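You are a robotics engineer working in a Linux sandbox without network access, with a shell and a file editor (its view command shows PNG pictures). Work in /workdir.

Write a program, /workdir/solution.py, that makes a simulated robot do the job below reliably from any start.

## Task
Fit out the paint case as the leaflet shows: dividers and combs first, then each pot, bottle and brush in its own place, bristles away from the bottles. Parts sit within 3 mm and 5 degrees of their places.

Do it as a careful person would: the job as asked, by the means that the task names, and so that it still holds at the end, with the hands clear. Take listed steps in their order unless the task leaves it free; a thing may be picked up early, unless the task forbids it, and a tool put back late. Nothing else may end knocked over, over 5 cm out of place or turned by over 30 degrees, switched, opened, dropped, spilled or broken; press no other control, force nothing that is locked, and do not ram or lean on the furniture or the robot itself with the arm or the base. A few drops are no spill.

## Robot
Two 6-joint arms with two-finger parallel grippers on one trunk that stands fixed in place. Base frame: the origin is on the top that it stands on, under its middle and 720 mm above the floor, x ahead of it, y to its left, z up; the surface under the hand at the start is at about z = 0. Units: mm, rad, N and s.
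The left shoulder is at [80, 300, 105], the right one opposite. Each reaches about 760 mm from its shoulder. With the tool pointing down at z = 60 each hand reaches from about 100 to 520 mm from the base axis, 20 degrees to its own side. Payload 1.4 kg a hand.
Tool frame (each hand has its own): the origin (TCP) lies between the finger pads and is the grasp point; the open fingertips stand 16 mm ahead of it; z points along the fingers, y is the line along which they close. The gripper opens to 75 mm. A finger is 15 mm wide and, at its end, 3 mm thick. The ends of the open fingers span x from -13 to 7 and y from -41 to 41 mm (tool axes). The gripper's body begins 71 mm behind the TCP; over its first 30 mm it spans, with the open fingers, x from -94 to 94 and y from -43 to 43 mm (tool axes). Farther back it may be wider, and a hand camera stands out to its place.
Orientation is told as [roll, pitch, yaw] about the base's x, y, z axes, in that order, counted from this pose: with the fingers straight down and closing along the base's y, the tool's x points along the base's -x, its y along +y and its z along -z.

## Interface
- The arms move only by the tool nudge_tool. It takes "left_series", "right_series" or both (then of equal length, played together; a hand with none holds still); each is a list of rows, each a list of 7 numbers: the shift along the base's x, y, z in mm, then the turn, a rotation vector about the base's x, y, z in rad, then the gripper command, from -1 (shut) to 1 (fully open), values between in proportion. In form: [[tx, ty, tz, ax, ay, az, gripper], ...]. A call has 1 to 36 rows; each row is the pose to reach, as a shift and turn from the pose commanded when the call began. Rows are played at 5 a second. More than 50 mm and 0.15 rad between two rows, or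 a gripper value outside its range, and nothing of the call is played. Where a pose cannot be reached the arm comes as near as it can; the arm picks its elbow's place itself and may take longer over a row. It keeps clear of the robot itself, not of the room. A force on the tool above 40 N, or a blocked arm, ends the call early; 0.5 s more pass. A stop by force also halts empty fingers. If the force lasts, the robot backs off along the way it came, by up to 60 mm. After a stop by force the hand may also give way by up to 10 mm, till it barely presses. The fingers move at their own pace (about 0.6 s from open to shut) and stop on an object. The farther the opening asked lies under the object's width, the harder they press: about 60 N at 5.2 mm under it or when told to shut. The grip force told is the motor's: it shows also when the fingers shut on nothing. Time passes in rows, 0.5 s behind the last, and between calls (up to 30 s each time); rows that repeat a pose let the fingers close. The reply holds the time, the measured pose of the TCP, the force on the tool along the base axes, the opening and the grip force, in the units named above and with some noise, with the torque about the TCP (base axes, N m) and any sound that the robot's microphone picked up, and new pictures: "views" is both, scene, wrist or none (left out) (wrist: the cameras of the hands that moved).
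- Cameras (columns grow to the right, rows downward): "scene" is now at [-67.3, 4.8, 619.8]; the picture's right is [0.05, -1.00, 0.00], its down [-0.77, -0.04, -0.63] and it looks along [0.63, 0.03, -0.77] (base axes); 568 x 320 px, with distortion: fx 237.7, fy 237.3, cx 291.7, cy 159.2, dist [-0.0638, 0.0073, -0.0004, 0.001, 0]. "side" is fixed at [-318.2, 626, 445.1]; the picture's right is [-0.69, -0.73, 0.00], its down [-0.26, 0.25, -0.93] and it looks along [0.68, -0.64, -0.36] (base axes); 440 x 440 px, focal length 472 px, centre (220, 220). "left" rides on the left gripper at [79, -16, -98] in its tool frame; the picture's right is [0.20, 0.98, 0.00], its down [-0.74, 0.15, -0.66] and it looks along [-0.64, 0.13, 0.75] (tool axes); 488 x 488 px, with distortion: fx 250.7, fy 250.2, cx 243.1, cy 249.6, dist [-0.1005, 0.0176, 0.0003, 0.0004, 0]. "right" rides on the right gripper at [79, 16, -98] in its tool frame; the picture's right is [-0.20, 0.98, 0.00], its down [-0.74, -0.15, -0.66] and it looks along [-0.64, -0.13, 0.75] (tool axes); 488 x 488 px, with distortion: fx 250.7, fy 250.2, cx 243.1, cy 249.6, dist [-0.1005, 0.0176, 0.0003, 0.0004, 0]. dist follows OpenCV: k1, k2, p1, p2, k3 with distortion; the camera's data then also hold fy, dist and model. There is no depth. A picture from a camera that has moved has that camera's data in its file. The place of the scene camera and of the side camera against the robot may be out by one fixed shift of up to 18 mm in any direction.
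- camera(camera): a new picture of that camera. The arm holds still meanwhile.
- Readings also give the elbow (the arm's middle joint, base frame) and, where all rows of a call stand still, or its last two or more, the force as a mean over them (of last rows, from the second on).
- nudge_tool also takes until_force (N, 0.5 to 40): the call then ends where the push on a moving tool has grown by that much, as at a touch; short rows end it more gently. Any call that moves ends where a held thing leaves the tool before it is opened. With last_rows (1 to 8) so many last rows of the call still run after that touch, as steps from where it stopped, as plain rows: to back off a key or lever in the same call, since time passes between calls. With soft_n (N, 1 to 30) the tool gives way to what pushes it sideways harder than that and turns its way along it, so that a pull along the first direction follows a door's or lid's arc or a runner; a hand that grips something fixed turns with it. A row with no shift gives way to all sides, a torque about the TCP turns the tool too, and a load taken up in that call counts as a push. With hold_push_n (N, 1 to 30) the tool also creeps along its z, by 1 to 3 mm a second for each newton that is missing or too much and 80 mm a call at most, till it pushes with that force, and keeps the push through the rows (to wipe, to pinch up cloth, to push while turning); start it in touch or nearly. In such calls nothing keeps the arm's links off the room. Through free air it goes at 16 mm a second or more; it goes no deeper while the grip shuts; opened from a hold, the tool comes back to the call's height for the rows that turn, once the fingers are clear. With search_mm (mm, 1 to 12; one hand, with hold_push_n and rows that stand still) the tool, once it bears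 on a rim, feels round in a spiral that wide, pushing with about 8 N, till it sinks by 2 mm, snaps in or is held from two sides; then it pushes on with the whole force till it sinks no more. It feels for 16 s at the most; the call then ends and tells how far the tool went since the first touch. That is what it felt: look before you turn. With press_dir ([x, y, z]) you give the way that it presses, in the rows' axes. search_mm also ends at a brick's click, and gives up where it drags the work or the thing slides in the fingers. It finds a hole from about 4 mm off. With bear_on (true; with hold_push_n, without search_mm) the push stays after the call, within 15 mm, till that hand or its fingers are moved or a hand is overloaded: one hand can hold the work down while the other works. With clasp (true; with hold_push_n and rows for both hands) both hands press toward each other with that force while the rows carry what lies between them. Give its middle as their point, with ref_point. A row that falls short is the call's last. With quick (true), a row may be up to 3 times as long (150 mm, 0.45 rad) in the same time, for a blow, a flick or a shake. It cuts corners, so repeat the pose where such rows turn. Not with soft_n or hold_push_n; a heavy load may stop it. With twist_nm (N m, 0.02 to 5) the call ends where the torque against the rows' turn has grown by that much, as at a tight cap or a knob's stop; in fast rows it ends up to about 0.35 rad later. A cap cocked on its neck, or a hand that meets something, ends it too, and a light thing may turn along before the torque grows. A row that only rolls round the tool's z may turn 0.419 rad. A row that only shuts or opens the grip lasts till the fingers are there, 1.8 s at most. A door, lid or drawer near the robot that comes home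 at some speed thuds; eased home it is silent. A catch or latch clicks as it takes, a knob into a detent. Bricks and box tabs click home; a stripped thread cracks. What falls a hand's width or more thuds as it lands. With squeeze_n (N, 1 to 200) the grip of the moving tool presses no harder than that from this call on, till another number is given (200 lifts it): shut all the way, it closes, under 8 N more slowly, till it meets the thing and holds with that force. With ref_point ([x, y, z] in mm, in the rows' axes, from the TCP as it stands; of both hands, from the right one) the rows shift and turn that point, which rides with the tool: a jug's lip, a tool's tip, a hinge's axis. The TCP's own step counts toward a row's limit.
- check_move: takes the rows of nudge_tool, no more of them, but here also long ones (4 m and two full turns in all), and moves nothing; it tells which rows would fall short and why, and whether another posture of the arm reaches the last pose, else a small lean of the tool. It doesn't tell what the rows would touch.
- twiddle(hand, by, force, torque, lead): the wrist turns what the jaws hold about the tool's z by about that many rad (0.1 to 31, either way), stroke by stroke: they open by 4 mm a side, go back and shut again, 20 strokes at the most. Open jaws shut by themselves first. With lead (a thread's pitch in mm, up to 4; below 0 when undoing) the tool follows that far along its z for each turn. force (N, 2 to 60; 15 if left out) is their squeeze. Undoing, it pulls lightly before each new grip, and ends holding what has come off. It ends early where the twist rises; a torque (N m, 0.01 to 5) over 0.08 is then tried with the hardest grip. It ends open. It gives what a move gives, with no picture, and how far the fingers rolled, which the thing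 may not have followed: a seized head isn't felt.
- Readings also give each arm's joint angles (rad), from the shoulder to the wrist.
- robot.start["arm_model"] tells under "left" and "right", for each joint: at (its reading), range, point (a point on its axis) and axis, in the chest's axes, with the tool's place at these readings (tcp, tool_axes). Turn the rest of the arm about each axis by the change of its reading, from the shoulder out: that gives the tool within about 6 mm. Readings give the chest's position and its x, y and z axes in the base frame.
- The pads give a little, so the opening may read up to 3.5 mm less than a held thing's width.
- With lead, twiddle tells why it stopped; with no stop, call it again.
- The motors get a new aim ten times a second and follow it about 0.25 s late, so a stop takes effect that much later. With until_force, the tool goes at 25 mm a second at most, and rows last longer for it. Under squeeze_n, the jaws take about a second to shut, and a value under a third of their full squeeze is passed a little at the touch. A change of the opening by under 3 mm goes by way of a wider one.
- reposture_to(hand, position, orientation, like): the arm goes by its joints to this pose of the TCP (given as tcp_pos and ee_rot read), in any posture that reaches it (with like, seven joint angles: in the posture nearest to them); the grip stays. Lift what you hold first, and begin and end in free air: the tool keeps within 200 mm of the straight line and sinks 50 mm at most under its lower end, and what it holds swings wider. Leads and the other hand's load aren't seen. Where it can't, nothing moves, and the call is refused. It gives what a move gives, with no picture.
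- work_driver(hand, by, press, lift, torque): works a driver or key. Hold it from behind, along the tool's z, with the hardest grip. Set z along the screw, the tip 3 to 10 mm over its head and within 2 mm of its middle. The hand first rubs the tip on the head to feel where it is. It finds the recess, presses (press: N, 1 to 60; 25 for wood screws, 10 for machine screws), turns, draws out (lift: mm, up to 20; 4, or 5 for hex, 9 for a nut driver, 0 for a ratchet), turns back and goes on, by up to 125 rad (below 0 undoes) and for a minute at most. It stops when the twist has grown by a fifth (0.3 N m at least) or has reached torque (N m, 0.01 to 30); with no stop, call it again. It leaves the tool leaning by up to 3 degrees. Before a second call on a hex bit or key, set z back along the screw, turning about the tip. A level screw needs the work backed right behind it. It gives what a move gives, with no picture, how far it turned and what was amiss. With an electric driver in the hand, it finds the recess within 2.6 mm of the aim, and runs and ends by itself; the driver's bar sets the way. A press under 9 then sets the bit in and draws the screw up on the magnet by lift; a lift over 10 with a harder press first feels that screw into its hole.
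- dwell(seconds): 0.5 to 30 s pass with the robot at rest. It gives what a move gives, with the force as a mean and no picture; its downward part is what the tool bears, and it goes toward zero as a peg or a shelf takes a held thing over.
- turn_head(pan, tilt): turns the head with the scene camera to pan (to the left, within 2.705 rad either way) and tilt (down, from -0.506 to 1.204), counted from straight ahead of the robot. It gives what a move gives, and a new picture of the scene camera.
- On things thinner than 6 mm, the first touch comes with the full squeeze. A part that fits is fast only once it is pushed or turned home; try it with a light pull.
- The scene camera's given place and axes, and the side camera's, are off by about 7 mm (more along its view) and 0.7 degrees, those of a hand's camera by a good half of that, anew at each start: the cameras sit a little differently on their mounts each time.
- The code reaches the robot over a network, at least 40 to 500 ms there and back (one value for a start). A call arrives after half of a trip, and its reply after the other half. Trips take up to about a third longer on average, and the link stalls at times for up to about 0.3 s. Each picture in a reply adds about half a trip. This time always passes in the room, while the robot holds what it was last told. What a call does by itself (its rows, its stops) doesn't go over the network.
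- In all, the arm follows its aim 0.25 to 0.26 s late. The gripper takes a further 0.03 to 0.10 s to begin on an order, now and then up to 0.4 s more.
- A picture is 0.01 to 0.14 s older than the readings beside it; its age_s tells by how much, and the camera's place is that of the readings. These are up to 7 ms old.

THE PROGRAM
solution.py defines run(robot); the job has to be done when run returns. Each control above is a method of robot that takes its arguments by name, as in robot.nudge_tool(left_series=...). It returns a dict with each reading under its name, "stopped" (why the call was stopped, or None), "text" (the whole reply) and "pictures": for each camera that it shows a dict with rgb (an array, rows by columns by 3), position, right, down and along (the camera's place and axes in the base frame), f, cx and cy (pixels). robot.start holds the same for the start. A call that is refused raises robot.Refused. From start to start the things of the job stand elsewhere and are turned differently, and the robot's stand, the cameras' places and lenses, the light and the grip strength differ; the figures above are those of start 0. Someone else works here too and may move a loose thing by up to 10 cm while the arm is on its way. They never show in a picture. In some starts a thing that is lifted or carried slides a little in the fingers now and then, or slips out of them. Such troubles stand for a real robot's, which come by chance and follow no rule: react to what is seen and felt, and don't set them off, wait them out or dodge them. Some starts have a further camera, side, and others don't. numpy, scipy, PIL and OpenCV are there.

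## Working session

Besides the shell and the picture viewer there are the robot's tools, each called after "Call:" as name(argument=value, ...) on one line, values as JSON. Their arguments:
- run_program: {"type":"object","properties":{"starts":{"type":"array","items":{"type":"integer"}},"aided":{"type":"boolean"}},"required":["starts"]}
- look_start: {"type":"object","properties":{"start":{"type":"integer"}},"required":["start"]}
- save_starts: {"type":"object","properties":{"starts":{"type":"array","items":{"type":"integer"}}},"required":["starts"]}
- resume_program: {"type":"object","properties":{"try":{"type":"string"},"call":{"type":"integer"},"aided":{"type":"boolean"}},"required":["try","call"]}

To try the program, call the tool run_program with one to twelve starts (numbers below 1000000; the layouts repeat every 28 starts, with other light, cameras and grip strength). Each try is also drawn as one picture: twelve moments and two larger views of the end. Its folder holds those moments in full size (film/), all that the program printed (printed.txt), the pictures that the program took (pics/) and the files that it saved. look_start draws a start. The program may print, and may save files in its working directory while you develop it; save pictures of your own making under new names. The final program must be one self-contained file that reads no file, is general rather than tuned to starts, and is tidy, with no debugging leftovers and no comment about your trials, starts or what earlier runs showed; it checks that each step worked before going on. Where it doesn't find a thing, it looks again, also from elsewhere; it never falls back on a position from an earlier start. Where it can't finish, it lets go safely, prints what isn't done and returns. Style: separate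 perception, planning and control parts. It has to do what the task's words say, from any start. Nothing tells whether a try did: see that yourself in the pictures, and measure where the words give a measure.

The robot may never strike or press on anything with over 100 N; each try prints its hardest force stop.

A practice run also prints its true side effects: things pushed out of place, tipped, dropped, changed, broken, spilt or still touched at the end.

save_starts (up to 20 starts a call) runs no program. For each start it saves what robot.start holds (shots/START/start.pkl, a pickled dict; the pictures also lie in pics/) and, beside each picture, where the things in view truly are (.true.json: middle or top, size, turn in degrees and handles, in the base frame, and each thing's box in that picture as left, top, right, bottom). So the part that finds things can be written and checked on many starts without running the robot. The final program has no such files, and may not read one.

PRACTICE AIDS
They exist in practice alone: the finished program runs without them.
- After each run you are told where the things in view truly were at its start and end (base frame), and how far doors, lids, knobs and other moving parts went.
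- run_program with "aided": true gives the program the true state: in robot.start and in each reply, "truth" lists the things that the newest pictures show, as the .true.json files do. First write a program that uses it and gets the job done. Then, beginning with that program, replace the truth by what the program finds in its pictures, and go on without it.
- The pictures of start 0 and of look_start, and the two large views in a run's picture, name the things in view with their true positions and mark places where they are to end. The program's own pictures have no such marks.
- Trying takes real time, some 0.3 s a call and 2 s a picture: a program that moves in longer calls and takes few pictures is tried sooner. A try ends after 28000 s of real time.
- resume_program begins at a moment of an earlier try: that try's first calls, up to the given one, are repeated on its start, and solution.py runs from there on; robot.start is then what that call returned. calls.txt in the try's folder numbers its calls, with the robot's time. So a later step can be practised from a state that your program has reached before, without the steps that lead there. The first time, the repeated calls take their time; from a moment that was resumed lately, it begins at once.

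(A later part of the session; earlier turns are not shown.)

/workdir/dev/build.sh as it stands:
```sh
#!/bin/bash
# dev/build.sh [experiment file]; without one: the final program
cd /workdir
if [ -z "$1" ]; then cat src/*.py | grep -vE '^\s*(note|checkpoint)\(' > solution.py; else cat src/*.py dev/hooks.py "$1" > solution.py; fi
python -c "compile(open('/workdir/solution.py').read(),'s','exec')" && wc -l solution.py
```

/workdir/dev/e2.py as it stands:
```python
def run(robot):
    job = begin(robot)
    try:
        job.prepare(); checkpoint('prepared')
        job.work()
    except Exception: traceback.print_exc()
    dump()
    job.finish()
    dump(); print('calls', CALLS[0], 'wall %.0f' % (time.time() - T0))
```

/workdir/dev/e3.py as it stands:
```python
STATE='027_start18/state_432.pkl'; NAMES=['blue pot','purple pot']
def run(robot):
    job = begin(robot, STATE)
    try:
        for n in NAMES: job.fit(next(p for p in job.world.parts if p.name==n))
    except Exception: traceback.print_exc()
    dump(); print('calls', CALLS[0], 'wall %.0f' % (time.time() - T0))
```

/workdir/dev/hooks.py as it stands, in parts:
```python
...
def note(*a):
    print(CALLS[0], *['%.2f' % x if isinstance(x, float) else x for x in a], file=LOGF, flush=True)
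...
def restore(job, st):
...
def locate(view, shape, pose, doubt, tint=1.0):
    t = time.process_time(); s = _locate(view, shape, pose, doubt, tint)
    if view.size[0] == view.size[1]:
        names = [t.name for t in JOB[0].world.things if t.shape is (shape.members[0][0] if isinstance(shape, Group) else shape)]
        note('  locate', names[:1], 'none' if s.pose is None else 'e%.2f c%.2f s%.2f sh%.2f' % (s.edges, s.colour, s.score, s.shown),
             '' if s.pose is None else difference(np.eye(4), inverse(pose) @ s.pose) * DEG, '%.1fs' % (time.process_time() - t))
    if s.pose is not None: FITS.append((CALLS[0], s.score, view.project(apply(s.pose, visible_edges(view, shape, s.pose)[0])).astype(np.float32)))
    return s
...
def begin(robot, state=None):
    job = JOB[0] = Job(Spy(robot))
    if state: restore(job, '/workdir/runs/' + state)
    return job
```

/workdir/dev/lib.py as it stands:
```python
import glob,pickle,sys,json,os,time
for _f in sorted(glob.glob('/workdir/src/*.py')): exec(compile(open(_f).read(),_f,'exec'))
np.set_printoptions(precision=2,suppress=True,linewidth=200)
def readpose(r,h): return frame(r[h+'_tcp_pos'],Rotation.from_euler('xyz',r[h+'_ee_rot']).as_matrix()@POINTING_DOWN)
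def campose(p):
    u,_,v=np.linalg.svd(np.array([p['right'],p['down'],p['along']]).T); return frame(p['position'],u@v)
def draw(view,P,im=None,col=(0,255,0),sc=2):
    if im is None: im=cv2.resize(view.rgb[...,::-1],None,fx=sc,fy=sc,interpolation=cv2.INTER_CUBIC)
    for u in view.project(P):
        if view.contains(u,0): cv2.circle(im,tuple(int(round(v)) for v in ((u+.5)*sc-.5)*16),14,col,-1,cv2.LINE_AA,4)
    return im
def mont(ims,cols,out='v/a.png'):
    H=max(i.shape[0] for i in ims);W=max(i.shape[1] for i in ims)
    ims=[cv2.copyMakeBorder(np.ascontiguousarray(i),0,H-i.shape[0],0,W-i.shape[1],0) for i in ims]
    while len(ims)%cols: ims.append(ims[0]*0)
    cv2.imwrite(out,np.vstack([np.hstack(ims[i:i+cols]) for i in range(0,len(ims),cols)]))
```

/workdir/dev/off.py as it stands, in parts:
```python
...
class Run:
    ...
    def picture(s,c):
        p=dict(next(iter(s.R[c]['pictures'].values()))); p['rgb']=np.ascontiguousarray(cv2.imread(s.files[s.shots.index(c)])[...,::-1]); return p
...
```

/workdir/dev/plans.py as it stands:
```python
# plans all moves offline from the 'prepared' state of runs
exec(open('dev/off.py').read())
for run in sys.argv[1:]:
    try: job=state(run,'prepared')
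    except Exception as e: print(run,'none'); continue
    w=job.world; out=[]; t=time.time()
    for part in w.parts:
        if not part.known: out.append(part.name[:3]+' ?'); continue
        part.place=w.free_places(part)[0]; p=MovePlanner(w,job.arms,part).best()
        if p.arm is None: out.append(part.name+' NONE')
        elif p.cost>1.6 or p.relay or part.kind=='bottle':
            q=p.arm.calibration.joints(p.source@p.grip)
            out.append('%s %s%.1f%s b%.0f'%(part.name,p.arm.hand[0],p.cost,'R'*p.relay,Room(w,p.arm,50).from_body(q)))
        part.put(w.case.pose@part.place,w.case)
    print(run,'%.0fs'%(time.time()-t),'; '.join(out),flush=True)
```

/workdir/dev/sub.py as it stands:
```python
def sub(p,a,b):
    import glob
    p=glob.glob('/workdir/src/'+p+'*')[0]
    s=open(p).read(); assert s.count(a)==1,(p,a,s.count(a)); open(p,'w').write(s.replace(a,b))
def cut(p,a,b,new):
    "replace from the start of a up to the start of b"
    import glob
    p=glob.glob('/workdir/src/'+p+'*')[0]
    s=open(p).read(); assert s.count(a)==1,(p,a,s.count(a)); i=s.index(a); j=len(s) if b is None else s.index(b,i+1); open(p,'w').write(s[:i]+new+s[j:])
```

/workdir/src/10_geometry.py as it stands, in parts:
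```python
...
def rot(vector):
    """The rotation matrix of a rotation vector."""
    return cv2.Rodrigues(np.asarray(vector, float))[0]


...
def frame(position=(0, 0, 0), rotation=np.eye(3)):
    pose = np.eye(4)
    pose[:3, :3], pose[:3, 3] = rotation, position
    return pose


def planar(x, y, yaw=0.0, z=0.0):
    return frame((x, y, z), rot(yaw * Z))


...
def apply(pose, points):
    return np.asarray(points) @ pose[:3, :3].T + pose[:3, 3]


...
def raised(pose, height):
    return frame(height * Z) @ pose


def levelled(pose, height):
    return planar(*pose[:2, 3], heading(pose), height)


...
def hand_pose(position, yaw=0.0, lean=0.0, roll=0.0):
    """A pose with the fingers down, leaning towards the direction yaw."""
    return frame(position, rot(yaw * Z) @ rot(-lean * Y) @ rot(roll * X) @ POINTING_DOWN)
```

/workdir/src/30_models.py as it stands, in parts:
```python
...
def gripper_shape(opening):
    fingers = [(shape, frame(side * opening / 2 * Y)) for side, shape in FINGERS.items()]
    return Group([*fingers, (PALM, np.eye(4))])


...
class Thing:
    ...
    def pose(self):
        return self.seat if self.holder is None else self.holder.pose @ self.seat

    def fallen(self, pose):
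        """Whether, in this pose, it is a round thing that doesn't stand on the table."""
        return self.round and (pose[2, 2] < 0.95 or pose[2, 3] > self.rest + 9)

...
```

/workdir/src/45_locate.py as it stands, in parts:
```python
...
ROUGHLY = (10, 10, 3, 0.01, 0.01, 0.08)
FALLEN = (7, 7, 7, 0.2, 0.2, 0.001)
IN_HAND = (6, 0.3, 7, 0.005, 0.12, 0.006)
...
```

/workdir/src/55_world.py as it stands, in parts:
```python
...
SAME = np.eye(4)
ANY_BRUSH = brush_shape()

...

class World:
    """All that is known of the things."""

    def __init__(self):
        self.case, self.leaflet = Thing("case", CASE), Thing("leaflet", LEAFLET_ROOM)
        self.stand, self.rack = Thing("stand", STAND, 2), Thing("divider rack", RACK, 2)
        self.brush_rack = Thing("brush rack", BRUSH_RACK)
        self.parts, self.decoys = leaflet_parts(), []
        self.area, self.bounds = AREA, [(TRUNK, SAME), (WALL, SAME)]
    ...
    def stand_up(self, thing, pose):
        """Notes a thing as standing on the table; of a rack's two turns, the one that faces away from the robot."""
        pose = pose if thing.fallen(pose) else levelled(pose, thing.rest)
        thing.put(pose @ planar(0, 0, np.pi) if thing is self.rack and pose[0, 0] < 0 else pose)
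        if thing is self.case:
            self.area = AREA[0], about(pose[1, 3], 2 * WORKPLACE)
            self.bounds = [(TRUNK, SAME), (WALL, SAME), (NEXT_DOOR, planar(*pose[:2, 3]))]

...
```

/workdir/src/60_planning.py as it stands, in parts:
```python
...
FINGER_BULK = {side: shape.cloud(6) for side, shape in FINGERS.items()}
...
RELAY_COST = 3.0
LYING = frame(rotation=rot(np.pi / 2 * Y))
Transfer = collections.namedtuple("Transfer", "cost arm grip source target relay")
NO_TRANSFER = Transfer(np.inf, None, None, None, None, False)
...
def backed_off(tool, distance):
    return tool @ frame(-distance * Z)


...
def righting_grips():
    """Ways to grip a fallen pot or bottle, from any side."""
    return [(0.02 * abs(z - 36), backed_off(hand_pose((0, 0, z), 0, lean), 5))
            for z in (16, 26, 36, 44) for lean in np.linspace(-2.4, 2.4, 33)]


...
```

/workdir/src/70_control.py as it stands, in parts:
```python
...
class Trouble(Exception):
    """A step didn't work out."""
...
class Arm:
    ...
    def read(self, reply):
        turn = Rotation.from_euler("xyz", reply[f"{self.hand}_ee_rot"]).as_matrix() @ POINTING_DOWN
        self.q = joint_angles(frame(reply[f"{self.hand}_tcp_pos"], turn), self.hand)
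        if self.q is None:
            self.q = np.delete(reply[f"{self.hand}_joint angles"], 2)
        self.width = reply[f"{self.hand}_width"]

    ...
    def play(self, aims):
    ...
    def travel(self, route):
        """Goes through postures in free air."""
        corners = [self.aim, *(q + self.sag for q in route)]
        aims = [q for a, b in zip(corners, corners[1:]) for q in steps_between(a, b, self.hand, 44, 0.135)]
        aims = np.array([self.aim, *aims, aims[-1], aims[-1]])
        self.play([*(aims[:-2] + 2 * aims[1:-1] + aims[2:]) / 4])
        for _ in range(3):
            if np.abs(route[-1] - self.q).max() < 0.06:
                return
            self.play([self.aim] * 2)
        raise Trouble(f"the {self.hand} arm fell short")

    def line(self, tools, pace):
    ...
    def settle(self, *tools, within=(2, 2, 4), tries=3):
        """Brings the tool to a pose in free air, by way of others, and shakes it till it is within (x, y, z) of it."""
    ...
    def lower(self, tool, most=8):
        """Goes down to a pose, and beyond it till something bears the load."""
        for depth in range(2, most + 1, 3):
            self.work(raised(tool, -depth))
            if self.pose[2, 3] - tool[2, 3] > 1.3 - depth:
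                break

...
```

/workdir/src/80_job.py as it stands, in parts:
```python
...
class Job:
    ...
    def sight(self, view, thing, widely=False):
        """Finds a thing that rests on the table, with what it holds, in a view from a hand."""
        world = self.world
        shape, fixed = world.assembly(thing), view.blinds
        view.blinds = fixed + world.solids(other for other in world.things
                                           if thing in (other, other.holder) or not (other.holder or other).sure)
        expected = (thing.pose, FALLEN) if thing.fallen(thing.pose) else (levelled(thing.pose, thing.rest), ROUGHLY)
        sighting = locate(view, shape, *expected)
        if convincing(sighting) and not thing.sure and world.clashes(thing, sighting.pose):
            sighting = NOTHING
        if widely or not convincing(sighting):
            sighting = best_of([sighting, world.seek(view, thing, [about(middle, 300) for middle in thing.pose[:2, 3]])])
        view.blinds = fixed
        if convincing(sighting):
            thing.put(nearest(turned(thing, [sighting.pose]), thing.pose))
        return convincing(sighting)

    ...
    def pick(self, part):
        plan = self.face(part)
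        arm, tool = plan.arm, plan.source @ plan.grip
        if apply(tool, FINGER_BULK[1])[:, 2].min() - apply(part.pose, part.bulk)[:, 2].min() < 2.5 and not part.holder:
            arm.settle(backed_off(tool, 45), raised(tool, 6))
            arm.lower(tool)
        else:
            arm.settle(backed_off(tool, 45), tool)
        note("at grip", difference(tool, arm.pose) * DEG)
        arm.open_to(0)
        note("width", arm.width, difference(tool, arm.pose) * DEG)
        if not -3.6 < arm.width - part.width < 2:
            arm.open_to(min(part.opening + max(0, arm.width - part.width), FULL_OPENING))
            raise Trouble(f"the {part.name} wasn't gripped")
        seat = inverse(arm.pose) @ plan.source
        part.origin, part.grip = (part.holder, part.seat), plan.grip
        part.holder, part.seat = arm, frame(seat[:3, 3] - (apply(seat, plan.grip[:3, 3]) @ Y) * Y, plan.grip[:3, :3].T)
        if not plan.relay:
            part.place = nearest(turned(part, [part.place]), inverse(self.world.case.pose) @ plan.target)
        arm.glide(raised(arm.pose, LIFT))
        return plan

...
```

```bash
cd /workdir; export OMP_NUM_THREADS=1 OPENBLAS_NUM_THREADS=1; cat > /tmp/ed.py <<'E'
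exec(open('dev/sub.py').read())
sub('60','LYING = frame(rotation=rot(np.pi / 2 * Y))\n','')
sub('55','ANY_BRUSH = ','LYING = frame(rotation=rot(np.pi / 2 * Y))\nANY_BRUSH = ')
sub('45','FALLEN = (7','ON_ITS_SIDE = (3, 10, 10, 0.12, 0.01, 0.001)\nFALLEN = (7')
sub('55','class World:','''def at_rest(thing, pose):
    """How a thing would rest near a pose, and the doubt about that. A round thing may lie, or be lodged any way up."""
    if not thing.fallen(pose):
        return levelled(pose, thing.rest), ROUGHLY
    axis, middle, radius = pose[:3, 2], apply(pose, thing.shape.middle), thing.shape.size[0] / 2
    if abs(axis[2]) < 0.35 and middle[2] < radius + 7:
        return planar(*middle[:2], np.arctan2(axis[1], axis[0]), radius) @ LYING @ frame(-thing.shape.middle), ON_ITS_SIDE
    return pose, FALLEN


class World:''')
sub('55','pose = pose if thing.fallen(pose) else levelled(pose, thing.rest)','pose = at_rest(thing, pose)[0]')
sub('55','"""Notes a thing as standing on the table;','"""Notes a thing as resting on the table;')
sub('80','''        expected = (thing.pose, FALLEN) if thing.fallen(thing.pose) else (levelled(thing.pose, thing.rest), ROUGHLY)
        sighting = locate(view, shape, *expected)
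''','''        sighting = locate(view, shape, *at_rest(thing, thing.pose))
''')
sub('60','backed_off(hand_pose((0, 0, z), 0, lean), 5))','backed_off(hand_pose((0, 0, z), 0, lean), 7))')
sub('80','''        if apply(tool, FINGER_BULK[1])[:, 2].min() - apply(part.pose, part.bulk)[:, 2].min() < 2.5 and not part.holder:
            arm.settle(backed_off(tool, 45), raised(tool, 6))
            arm.lower(tool)
''','''        tips = apply(tool, np.vstack(gripper_shape(part.opening).corner_sets))
        above_foot = tips[:, 2].min() - apply(part.pose, part.bulk)[:, 2].min()
        if above_foot < 7 and not part.holder:
            arm.settle(backed_off(tool, 45), raised(tool, 7))
            arm.lower(tool, most=8 if above_foot < 2.5 else 2)
''')
sub('70','''            self.play([self.aim] * 2)
        raise Trouble(f"the {self.hand} arm fell short")''','''            self.play([self.aim] * 2)
        self.aim = self.q + self.sag
        raise Trouble(f"the {self.hand} arm fell short")''')
E
python /tmp/ed.py
python - <<'E'
s=open('/workdir/dev/hooks.py').read()
s=s.replace("""    if state: restore(job, '/workdir/runs/' + state)
""","""    if state:
        restore(job, '/workdir/runs/' + state)
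        reply = job.robot.dwell(seconds=0.5)
        for a in job.arms:
            q = a.q; a.read(reply)
            if np.abs(q - a.q).max() > 0.01: note('resync', a.hand, q - a.q); a.aim = a.aim + a.q - q
""")
open('/workdir/dev/hooks.py','w').write(s)
E
dev/build.sh dev/e3.py
```

```text
2315 solution.py
```

Call:
resume_program(try="027_start18", call=432, aided=true)

```text
start 18: the program ran to its end; ended at 1291 s after 113 calls; force stops 0; side effects: none; picture: runs/029_start18/film.png
truly, at the start (base frame, mm): wooden paint case middle [380.0, 195.0, 22.0], turned -93.0 degrees; long divider middle [204.0, 201.0, 20.0], turned -87.0 degrees; short divider middle [430.0, 583.0, 20.0], turned -100.0 degrees; short divider middle [424.0, 548.0, 20.0], turned -100.0 degrees; short divider middle [418.0, 512.0, 20.0], turned -100.0 degrees; short divider middle [412.0, 477.0, 20.0], turned -100.0 degrees; short divider middle [406.0, 441.0, 20.0], turned -100.0 degrees; brush comb middle [249.0, 280.0, 15.0], turned 178.0 degrees; brush comb middle [124.0, 183.0, 15.0], turned 122.0 degrees; red paint pot middle [461.0, -151.0, 28.0], turned -174.0 degrees; orange paint pot middle [502.0, -95.0, 28.0], turned 6.0 degrees; yellow paint pot middle [423.0, -39.0, 28.0], turned -106.0 degrees; green paint pot middle [254.0, -21.0, 28.0], turned 132.0 degrees; blue paint pot middle [108.0, -163.0, 28.0], turned -47.0 degrees; purple paint pot middle [115.0, 31.0, 28.0], turned -102.0 degrees; oil bottle middle [257.0, -118.0, 37.0], turned 62.0 degrees
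truly, at the end (base frame, mm): wooden paint case middle [381.0, 195.0, 22.0], turned -93.0 degrees; long divider middle [418.0, 193.0, 27.0], turned -93.0 degrees; short divider middle [441.0, 282.0, 27.0], turned -94.0 degrees; short divider middle [439.0, 238.0, 27.0], turned -94.0 degrees; short divider middle [436.0, 193.0, 27.0], turned -94.0 degrees; short divider middle [433.0, 147.0, 27.0], turned -93.0 degrees; short divider middle [431.0, 102.0, 27.0], turned -93.0 degrees; brush comb middle [345.0, 162.0, 20.0], turned -93.0 degrees; brush comb middle [351.0, 257.0, 20.0], turned 87.0 degrees; red paint pot middle [447.0, 303.0, 40.0], turned -142.0 degrees; orange paint pot middle [447.0, 261.0, 40.0], turned 1.0 degrees; yellow paint pot middle [445.0, 217.0, 40.0], turned -125.0 degrees; green paint pot middle [443.0, 171.0, 40.0], turned 144.0 degrees; blue paint pot middle [439.0, 124.0, 40.0], turned 59.0 degrees; purple paint pot middle [436.0, 77.0, 40.0], turned -49.0 degrees; oil bottle middle [257.0, -118.0, 37.0], turned 62.0 degrees
Try 1: the right arm was stopped: stopped in row 14 (right hand): the held thing left the tool; the commanded pose is now the measured one.
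The blue pot slipped out of the fingers.
calls 545 wall 399
```

```bash
cd /workdir; grep -v "  locate" runs/029_start18/log.txt | cut -c1-160 | head -80; sed -i "s/^STATE=.*/STATE='027_start23\/state_593.pkl'; NAMES=['blue pot','purple pot']/" dev/e3.py; dev/build.sh dev/e3.py
```

```text
433 resync left [ 0.05 -0.08  0.01  0.01  0.03 -0.  ]
436 plan blue pot right 2.65 True [-6.07  0.   47.48  0.   -1.05  0.  ]
445 at grip [ 0.11  1.54  2.4   0.54 -0.04 -0.3 ]
446 width 34.90 [ 0.11  1.44  1.6   0.58 -0.07 -0.27]
449 !! nudge_tool stopped in row 14 (right hand): the held thing left the tool; the commanded pose is now the measured one []
449 TROUBLE blue pot the right arm was stopped: stopped in row 14 (right hand): the held thing left the tool; the commanded pose is now the measured one
456 plan blue pot right 0.67 True [-6.98  0.   35.45 -0.   -1.65 -0.  ]
465 at grip [ 1.69  0.25  1.21 -0.18 -0.05 -0.13]
466 width 34.90 [ 1.88  0.15  1.31 -0.18 -0.05 -0.13]
476 plan blue pot left 0.84 True [ 4.77  0.   41.12  0.    0.75  0.  ]
488 at grip [ 0.32 -0.12  1.46 -0.1  -0.13 -0.07]
489 width 34.70 [ 0.22 -0.22  1.56 -0.1  -0.13 -0.07]
498 plan blue pot left 0.57 False [ 0.    0.   56.    0.   -0.15  0.  ]
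505 at grip [-1.27  1.37  0.62  1.08  0.16  0.16]
506 width 34.80 [-1.47  1.65  0.62  1.07  0.15  0.05]
511 checkpoint lined up blue pot wall 299
514   over [ 0.03 -0.02 -1.04]
515   step 0 [ 0.2   0.41 -0.5 ] slack 5 [ 0.19  0.1  -0.07]
516   home 0.67 [-0.02  0.33  0.68  0.02  0.11 -0.08]
521   measured blue pot [ 0.01 -0.15 -0.04  0.    0.01  0.  ]
521 inspected blue pot [ 0.01 -0.15 -0.04  0.    0.01  0.  ]
521 checkpoint done blue pot wall 330
521 plan purple pot left 1.29 False [ 0.   0.  56.   0.   0.2  0. ]
527 at grip [ 0.74 -1.39  1.97  0.37 -0.5   0.29]
528 width 34.70 [ 0.46 -1.49  2.07  0.38 -0.51  0.29]
535 checkpoint lined up purple pot wall 370
538   over [ 0.01  0.64 -2.06]
539   step 0 [ 0.63 -0.23  1.09] slack 5 [ 0.1  -0.06 -0.06]
540   home 0.80 [-0.55 -0.64  0.79 -0.12  0.07 -0.13]
545   measured purple pot [-0.42 -0.8  -0.03 -0.    0.01  0.  ]
545 inspected purple pot [-0.42 -0.8  -0.03 -0.    0.01  0.  ]
545 checkpoint done purple pot wall 399
2315 solution.py
```

Call:
resume_program(try="027_start23", call=593, aided=true)

```text
start 23: the program ran to its end; ended at 2287 s after 260 calls; force stops 0; side effects: none; picture: runs/030_start23/film.png
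truly, at the start (base frame, mm): wooden paint case middle [366.0, -103.0, 22.0], turned -91.0 degrees; long divider middle [155.0, -72.0, 20.0], turned -84.0 degrees; short divider middle [406.0, 306.0, 20.0], turned -79.0 degrees; short divider middle [413.0, 270.0, 20.0], turned -79.0 degrees; short divider middle [420.0, 235.0, 20.0], turned -79.0 degrees; short divider middle [427.0, 200.0, 20.0], turned -79.0 degrees; short divider middle [434.0, 164.0, 20.0], turned -79.0 degrees; brush comb middle [205.0, 2.0, 15.0], turned -5.0 degrees; brush comb middle [227.0, -135.0, 15.0], turned 15.0 degrees; red paint pot middle [354.0, -399.0, 28.0], turned -3.0 degrees; orange paint pot middle [154.0, -279.0, 28.0], turned -31.0 degrees; yellow paint pot middle [208.0, -473.0, 28.0], turned 100.0 degrees; green paint pot middle [304.0, -533.0, 28.0], turned -27.0 degrees; blue paint pot middle [429.0, -312.0, 28.0], turned -5.0 degrees; purple paint pot middle [65.0, -83.0, 28.0], turned 17.0 degrees; oil bottle middle [224.0, -371.0, 37.0], turned -174.0 degrees
truly, at the end (base frame, mm): wooden paint case middle [366.0, -104.0, 22.0], turned -91.0 degrees; long divider middle [383.0, -110.0, 31.0], turned -92.0 degrees; short divider middle [421.0, -15.0, 33.0], turned -91.0 degrees; short divider middle [420.0, -58.0, 35.0], turned -95.0 degrees; short divider middle [419.0, -102.0, 38.0], turned -96.0 degrees; short divider middle [418.0, -147.0, 41.0], turned -95.0 degrees; short divider middle [416.0, -191.0, 43.0], turned -96.0 degrees; brush comb middle [332.0, -40.0, 31.0], turned -91.0 degrees; brush comb middle [330.0, -130.0, 40.0], turned -93.0 degrees; red paint pot middle [434.0, 6.0, 40.0], turned 56.0 degrees; orange paint pot middle [433.0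, -38.0, 40.0], turned -32.0 degrees; yellow paint pot middle [428.0, -82.0, 40.0], turned -126.0 degrees; green paint pot middle [428.0, -128.0, 40.0], turned 75.0 degrees; blue paint pot middle [425.0, -170.0, 40.0], turned -78.0 degrees; purple paint pot middle [425.0, -219.0, 40.0], turned -73.0 degrees; oil bottle middle [224.0, -371.0, 37.0], turned -174.0 degrees
Try 1: the blue pot can't be lined up with its place.
Try 2: the blue pot can't be lined up with its place.
Try 3: the blue pot can't be lined up with its place.
Try 4: the blue pot can't be lined up with its place.
Try 1: the purple pot can't be lined up with its place.
Try 2: the case is nowhere to be seen.
calls 853 wall 2984
```

```bash
cd /workdir; export OMP_NUM_THREADS=1 OPENBLAS_NUM_THREADS=1; grep -v "  locate" runs/030_start23/log.txt | cut -c1-160 | head -14; python - <<'E'
exec(open('dev/off.py').read())
r=Run('030_start23'); print([(t['name'][:9],t['centre'],t['tilt']) for t in r.R[0]['truth']]); print(r.shots[:5])
ims=[r.picture(c)['rgb'][...,::-1] for c in r.shots[:3]]; mont(ims,3)
E
```

```text
594 resync right [ 0.02  0.03 -0.19  0.22  0.07  0.05]
598 plan blue pot right 0.86 False [ 0.    0.   56.    0.   -0.45  0.  ]
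605 at grip [-0.93  0.46  1.21  0.15  0.31  0.03]
606 width 35.00 [-0.64  0.16  1.22  0.12  0.21 -0.02]
619 TROUBLE blue pot the blue pot can't be lined up with its place
644 TROUBLE blue pot the blue pot can't be lined up with its place
661 plan blue pot right 0.60 False [ 0.   0.  56.   0.  -0.6  0. ]
666 at grip [-0.62  0.18  1.21  0.31 -0.46 -0.07]
667 width 34.70 [-0.62  0.08  1.21  0.31 -0.46 -0.07]
680 TROUBLE blue pot the blue pot can't be lined up with its place
705 TROUBLE blue pot the blue pot can't be lined up with its place
716 plan blue pot right 1.44 False [ 0.    0.   56.    0.   -0.15  0.  ]
722 at grip [ 0.37  0.09  1.07 -0.07 -0.34  0.  ]
723 width 34.60 [ 0.48  0.09  1.07 -0.01 -0.33 -0.11]
[('wooden pa', [366.0, -104.0, 22.0], 0), ('long divi', [385.0, -109.0, 31.0], 90), ('short div', [421.0, -15.0, 33.0], 11), ('short div', [420.0, -58.0, 36.0], 16), ('short div', [419.0, -102.0, 40.0], 17), ('short div', [418.0, -148.0, 44.0], 21), ('short div', [417.0, -194.0, 47.0], 26), ('brush com', [332.0, -40.0, 31.0], 15), ('brush com', [331.0, -131.0, 40.0], 18), ('red paint', [434.0, 6.0, 40.0], 0), ('orange pa', [433.0, -38.0, 40.0], 0), ('yellow pa', [428.0, -82.0, 40.0], 0), ('green pai', [428.0, -128.0, 40.0], 0), ('blue pain', [428.0, -169.0, 40.0], 0), ('purple pa', [65.0, -83.0, 28.0], 0), ('oil bottl', [224.0, -371.0, 37.0], 0)]
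[598, 601, 610, 613, 616]
```

View /workdir/v/a.png

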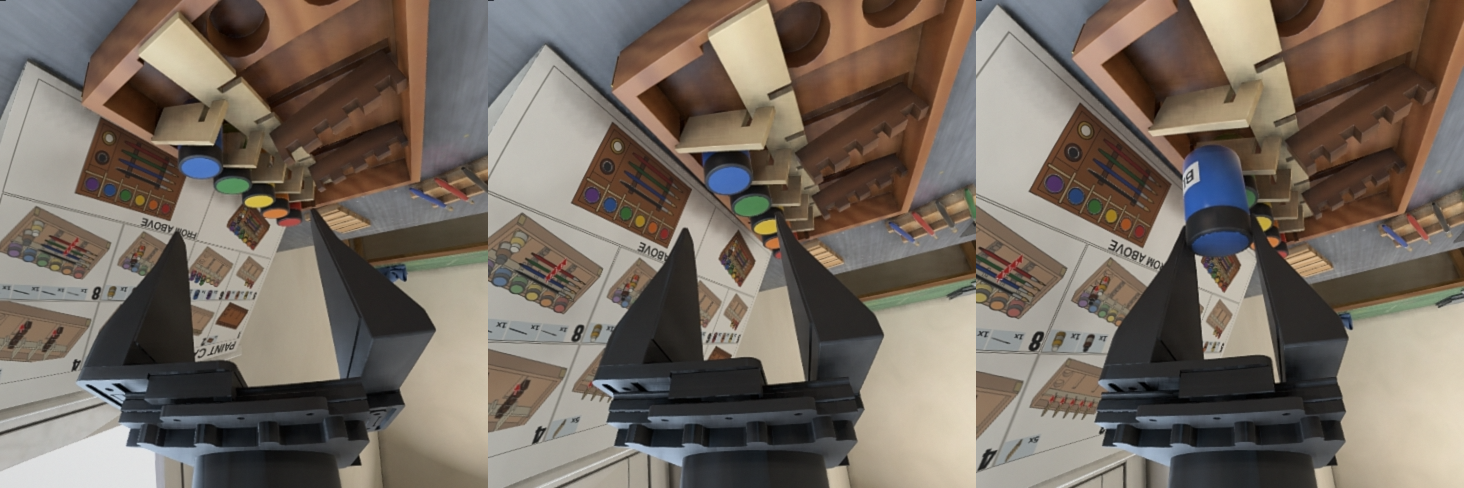

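```bash
cd /workdir; export OMP_NUM_THREADS=1 OPENBLAS_NUM_THREADS=1; (python dev/plans.py 027_start{16,17,18,19,20,21} > /tmp/a.txt 2>&1 &  python dev/plans.py 027_start{22,23,24,25,26,27} > /tmp/b.txt 2>&1; wait); cat /tmp/a.txt /tmp/b.txt; dev/build.sh dev/e2.py
```

```text
027_start16 10s brown bottle r0.1 b89; oil bottle r0.5 b64; red brush l2.9 b102
027_start17 13s red pot r0.3R b182; orange pot r2.6 b115; brown bottle r0.2 b80; oil bottle l1.0 b51; red brush l2.1 b109
027_start18 13s comb 1 l2.2 b9; blue pot l2.0 b33; brown bottle r0.4 b78; oil bottle r0.4 b79; red brush l1.9 b138
027_start19 10s brown bottle r0.5 b229; oil bottle r0.5 b198; red brush l1.9 b77
027_start20 16s brown bottle r0.3 b85; oil bottle r3.6R b7; red brush l1.7 b103
027_start21 12s short divider 1 l1.7 b191; comb 2 l2.6 b20; brown bottle r0.4 b236; oil bottle r0.4 b97; red brush l2.0 b179
027_start22 10s green pot r1.7 b244; brown bottle r0.2 b120; oil bottle r0.5 b57; red brush l2.0 b105
027_start23 18s short divider 1 l1.9 b167; short divider 2 l2.0 b176; short divider 3 l1.7R b179; short divider 4 l1.5R b203; short divider 5 l2.4R b212; comb 2 NONE; orange pot r3.5R b4; brown bottle r0.1 b165; oil bottle r0.7 b65; black brush l1.9 b25; red brush r2.5 b52
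027_start24 19s comb 1 l1.8 b30; comb 2 l2.5 b34; red pot l1.9 b37; yellow pot l2.5 b23; brown bottle r1.7 b24; oil bottle r0.3 b121; green brush l1.8 b36; red brush l1.8 b79
027_start25 13s short divider 4 l2.0 b214; short divider 5 l3.2 b221; red pot r2.0 b239; brown bottle r1.5 b34; oil bottle r1.3 b59; red brush l1.6 b130
027_start26 13s short divider 1 l1.7 b203; comb 1 l2.4 b32; comb 2 l2.3 b49; yellow pot r1.7 b222; brown bottle r0.1 b174; oil bottle r0.5 b57; red brush l2.6 b132
027_start27 14s short divider 1 l1.9 b172; short divider 2 l2.0 b181; short divider 3 l1.2R b181; short divider 4 l1.9R b187; short divider 5 r3.2 b202; brown bottle r0.1 b169; oil bottle r0.4 b170; red brush r1.9 b101
2317 solution.py
```

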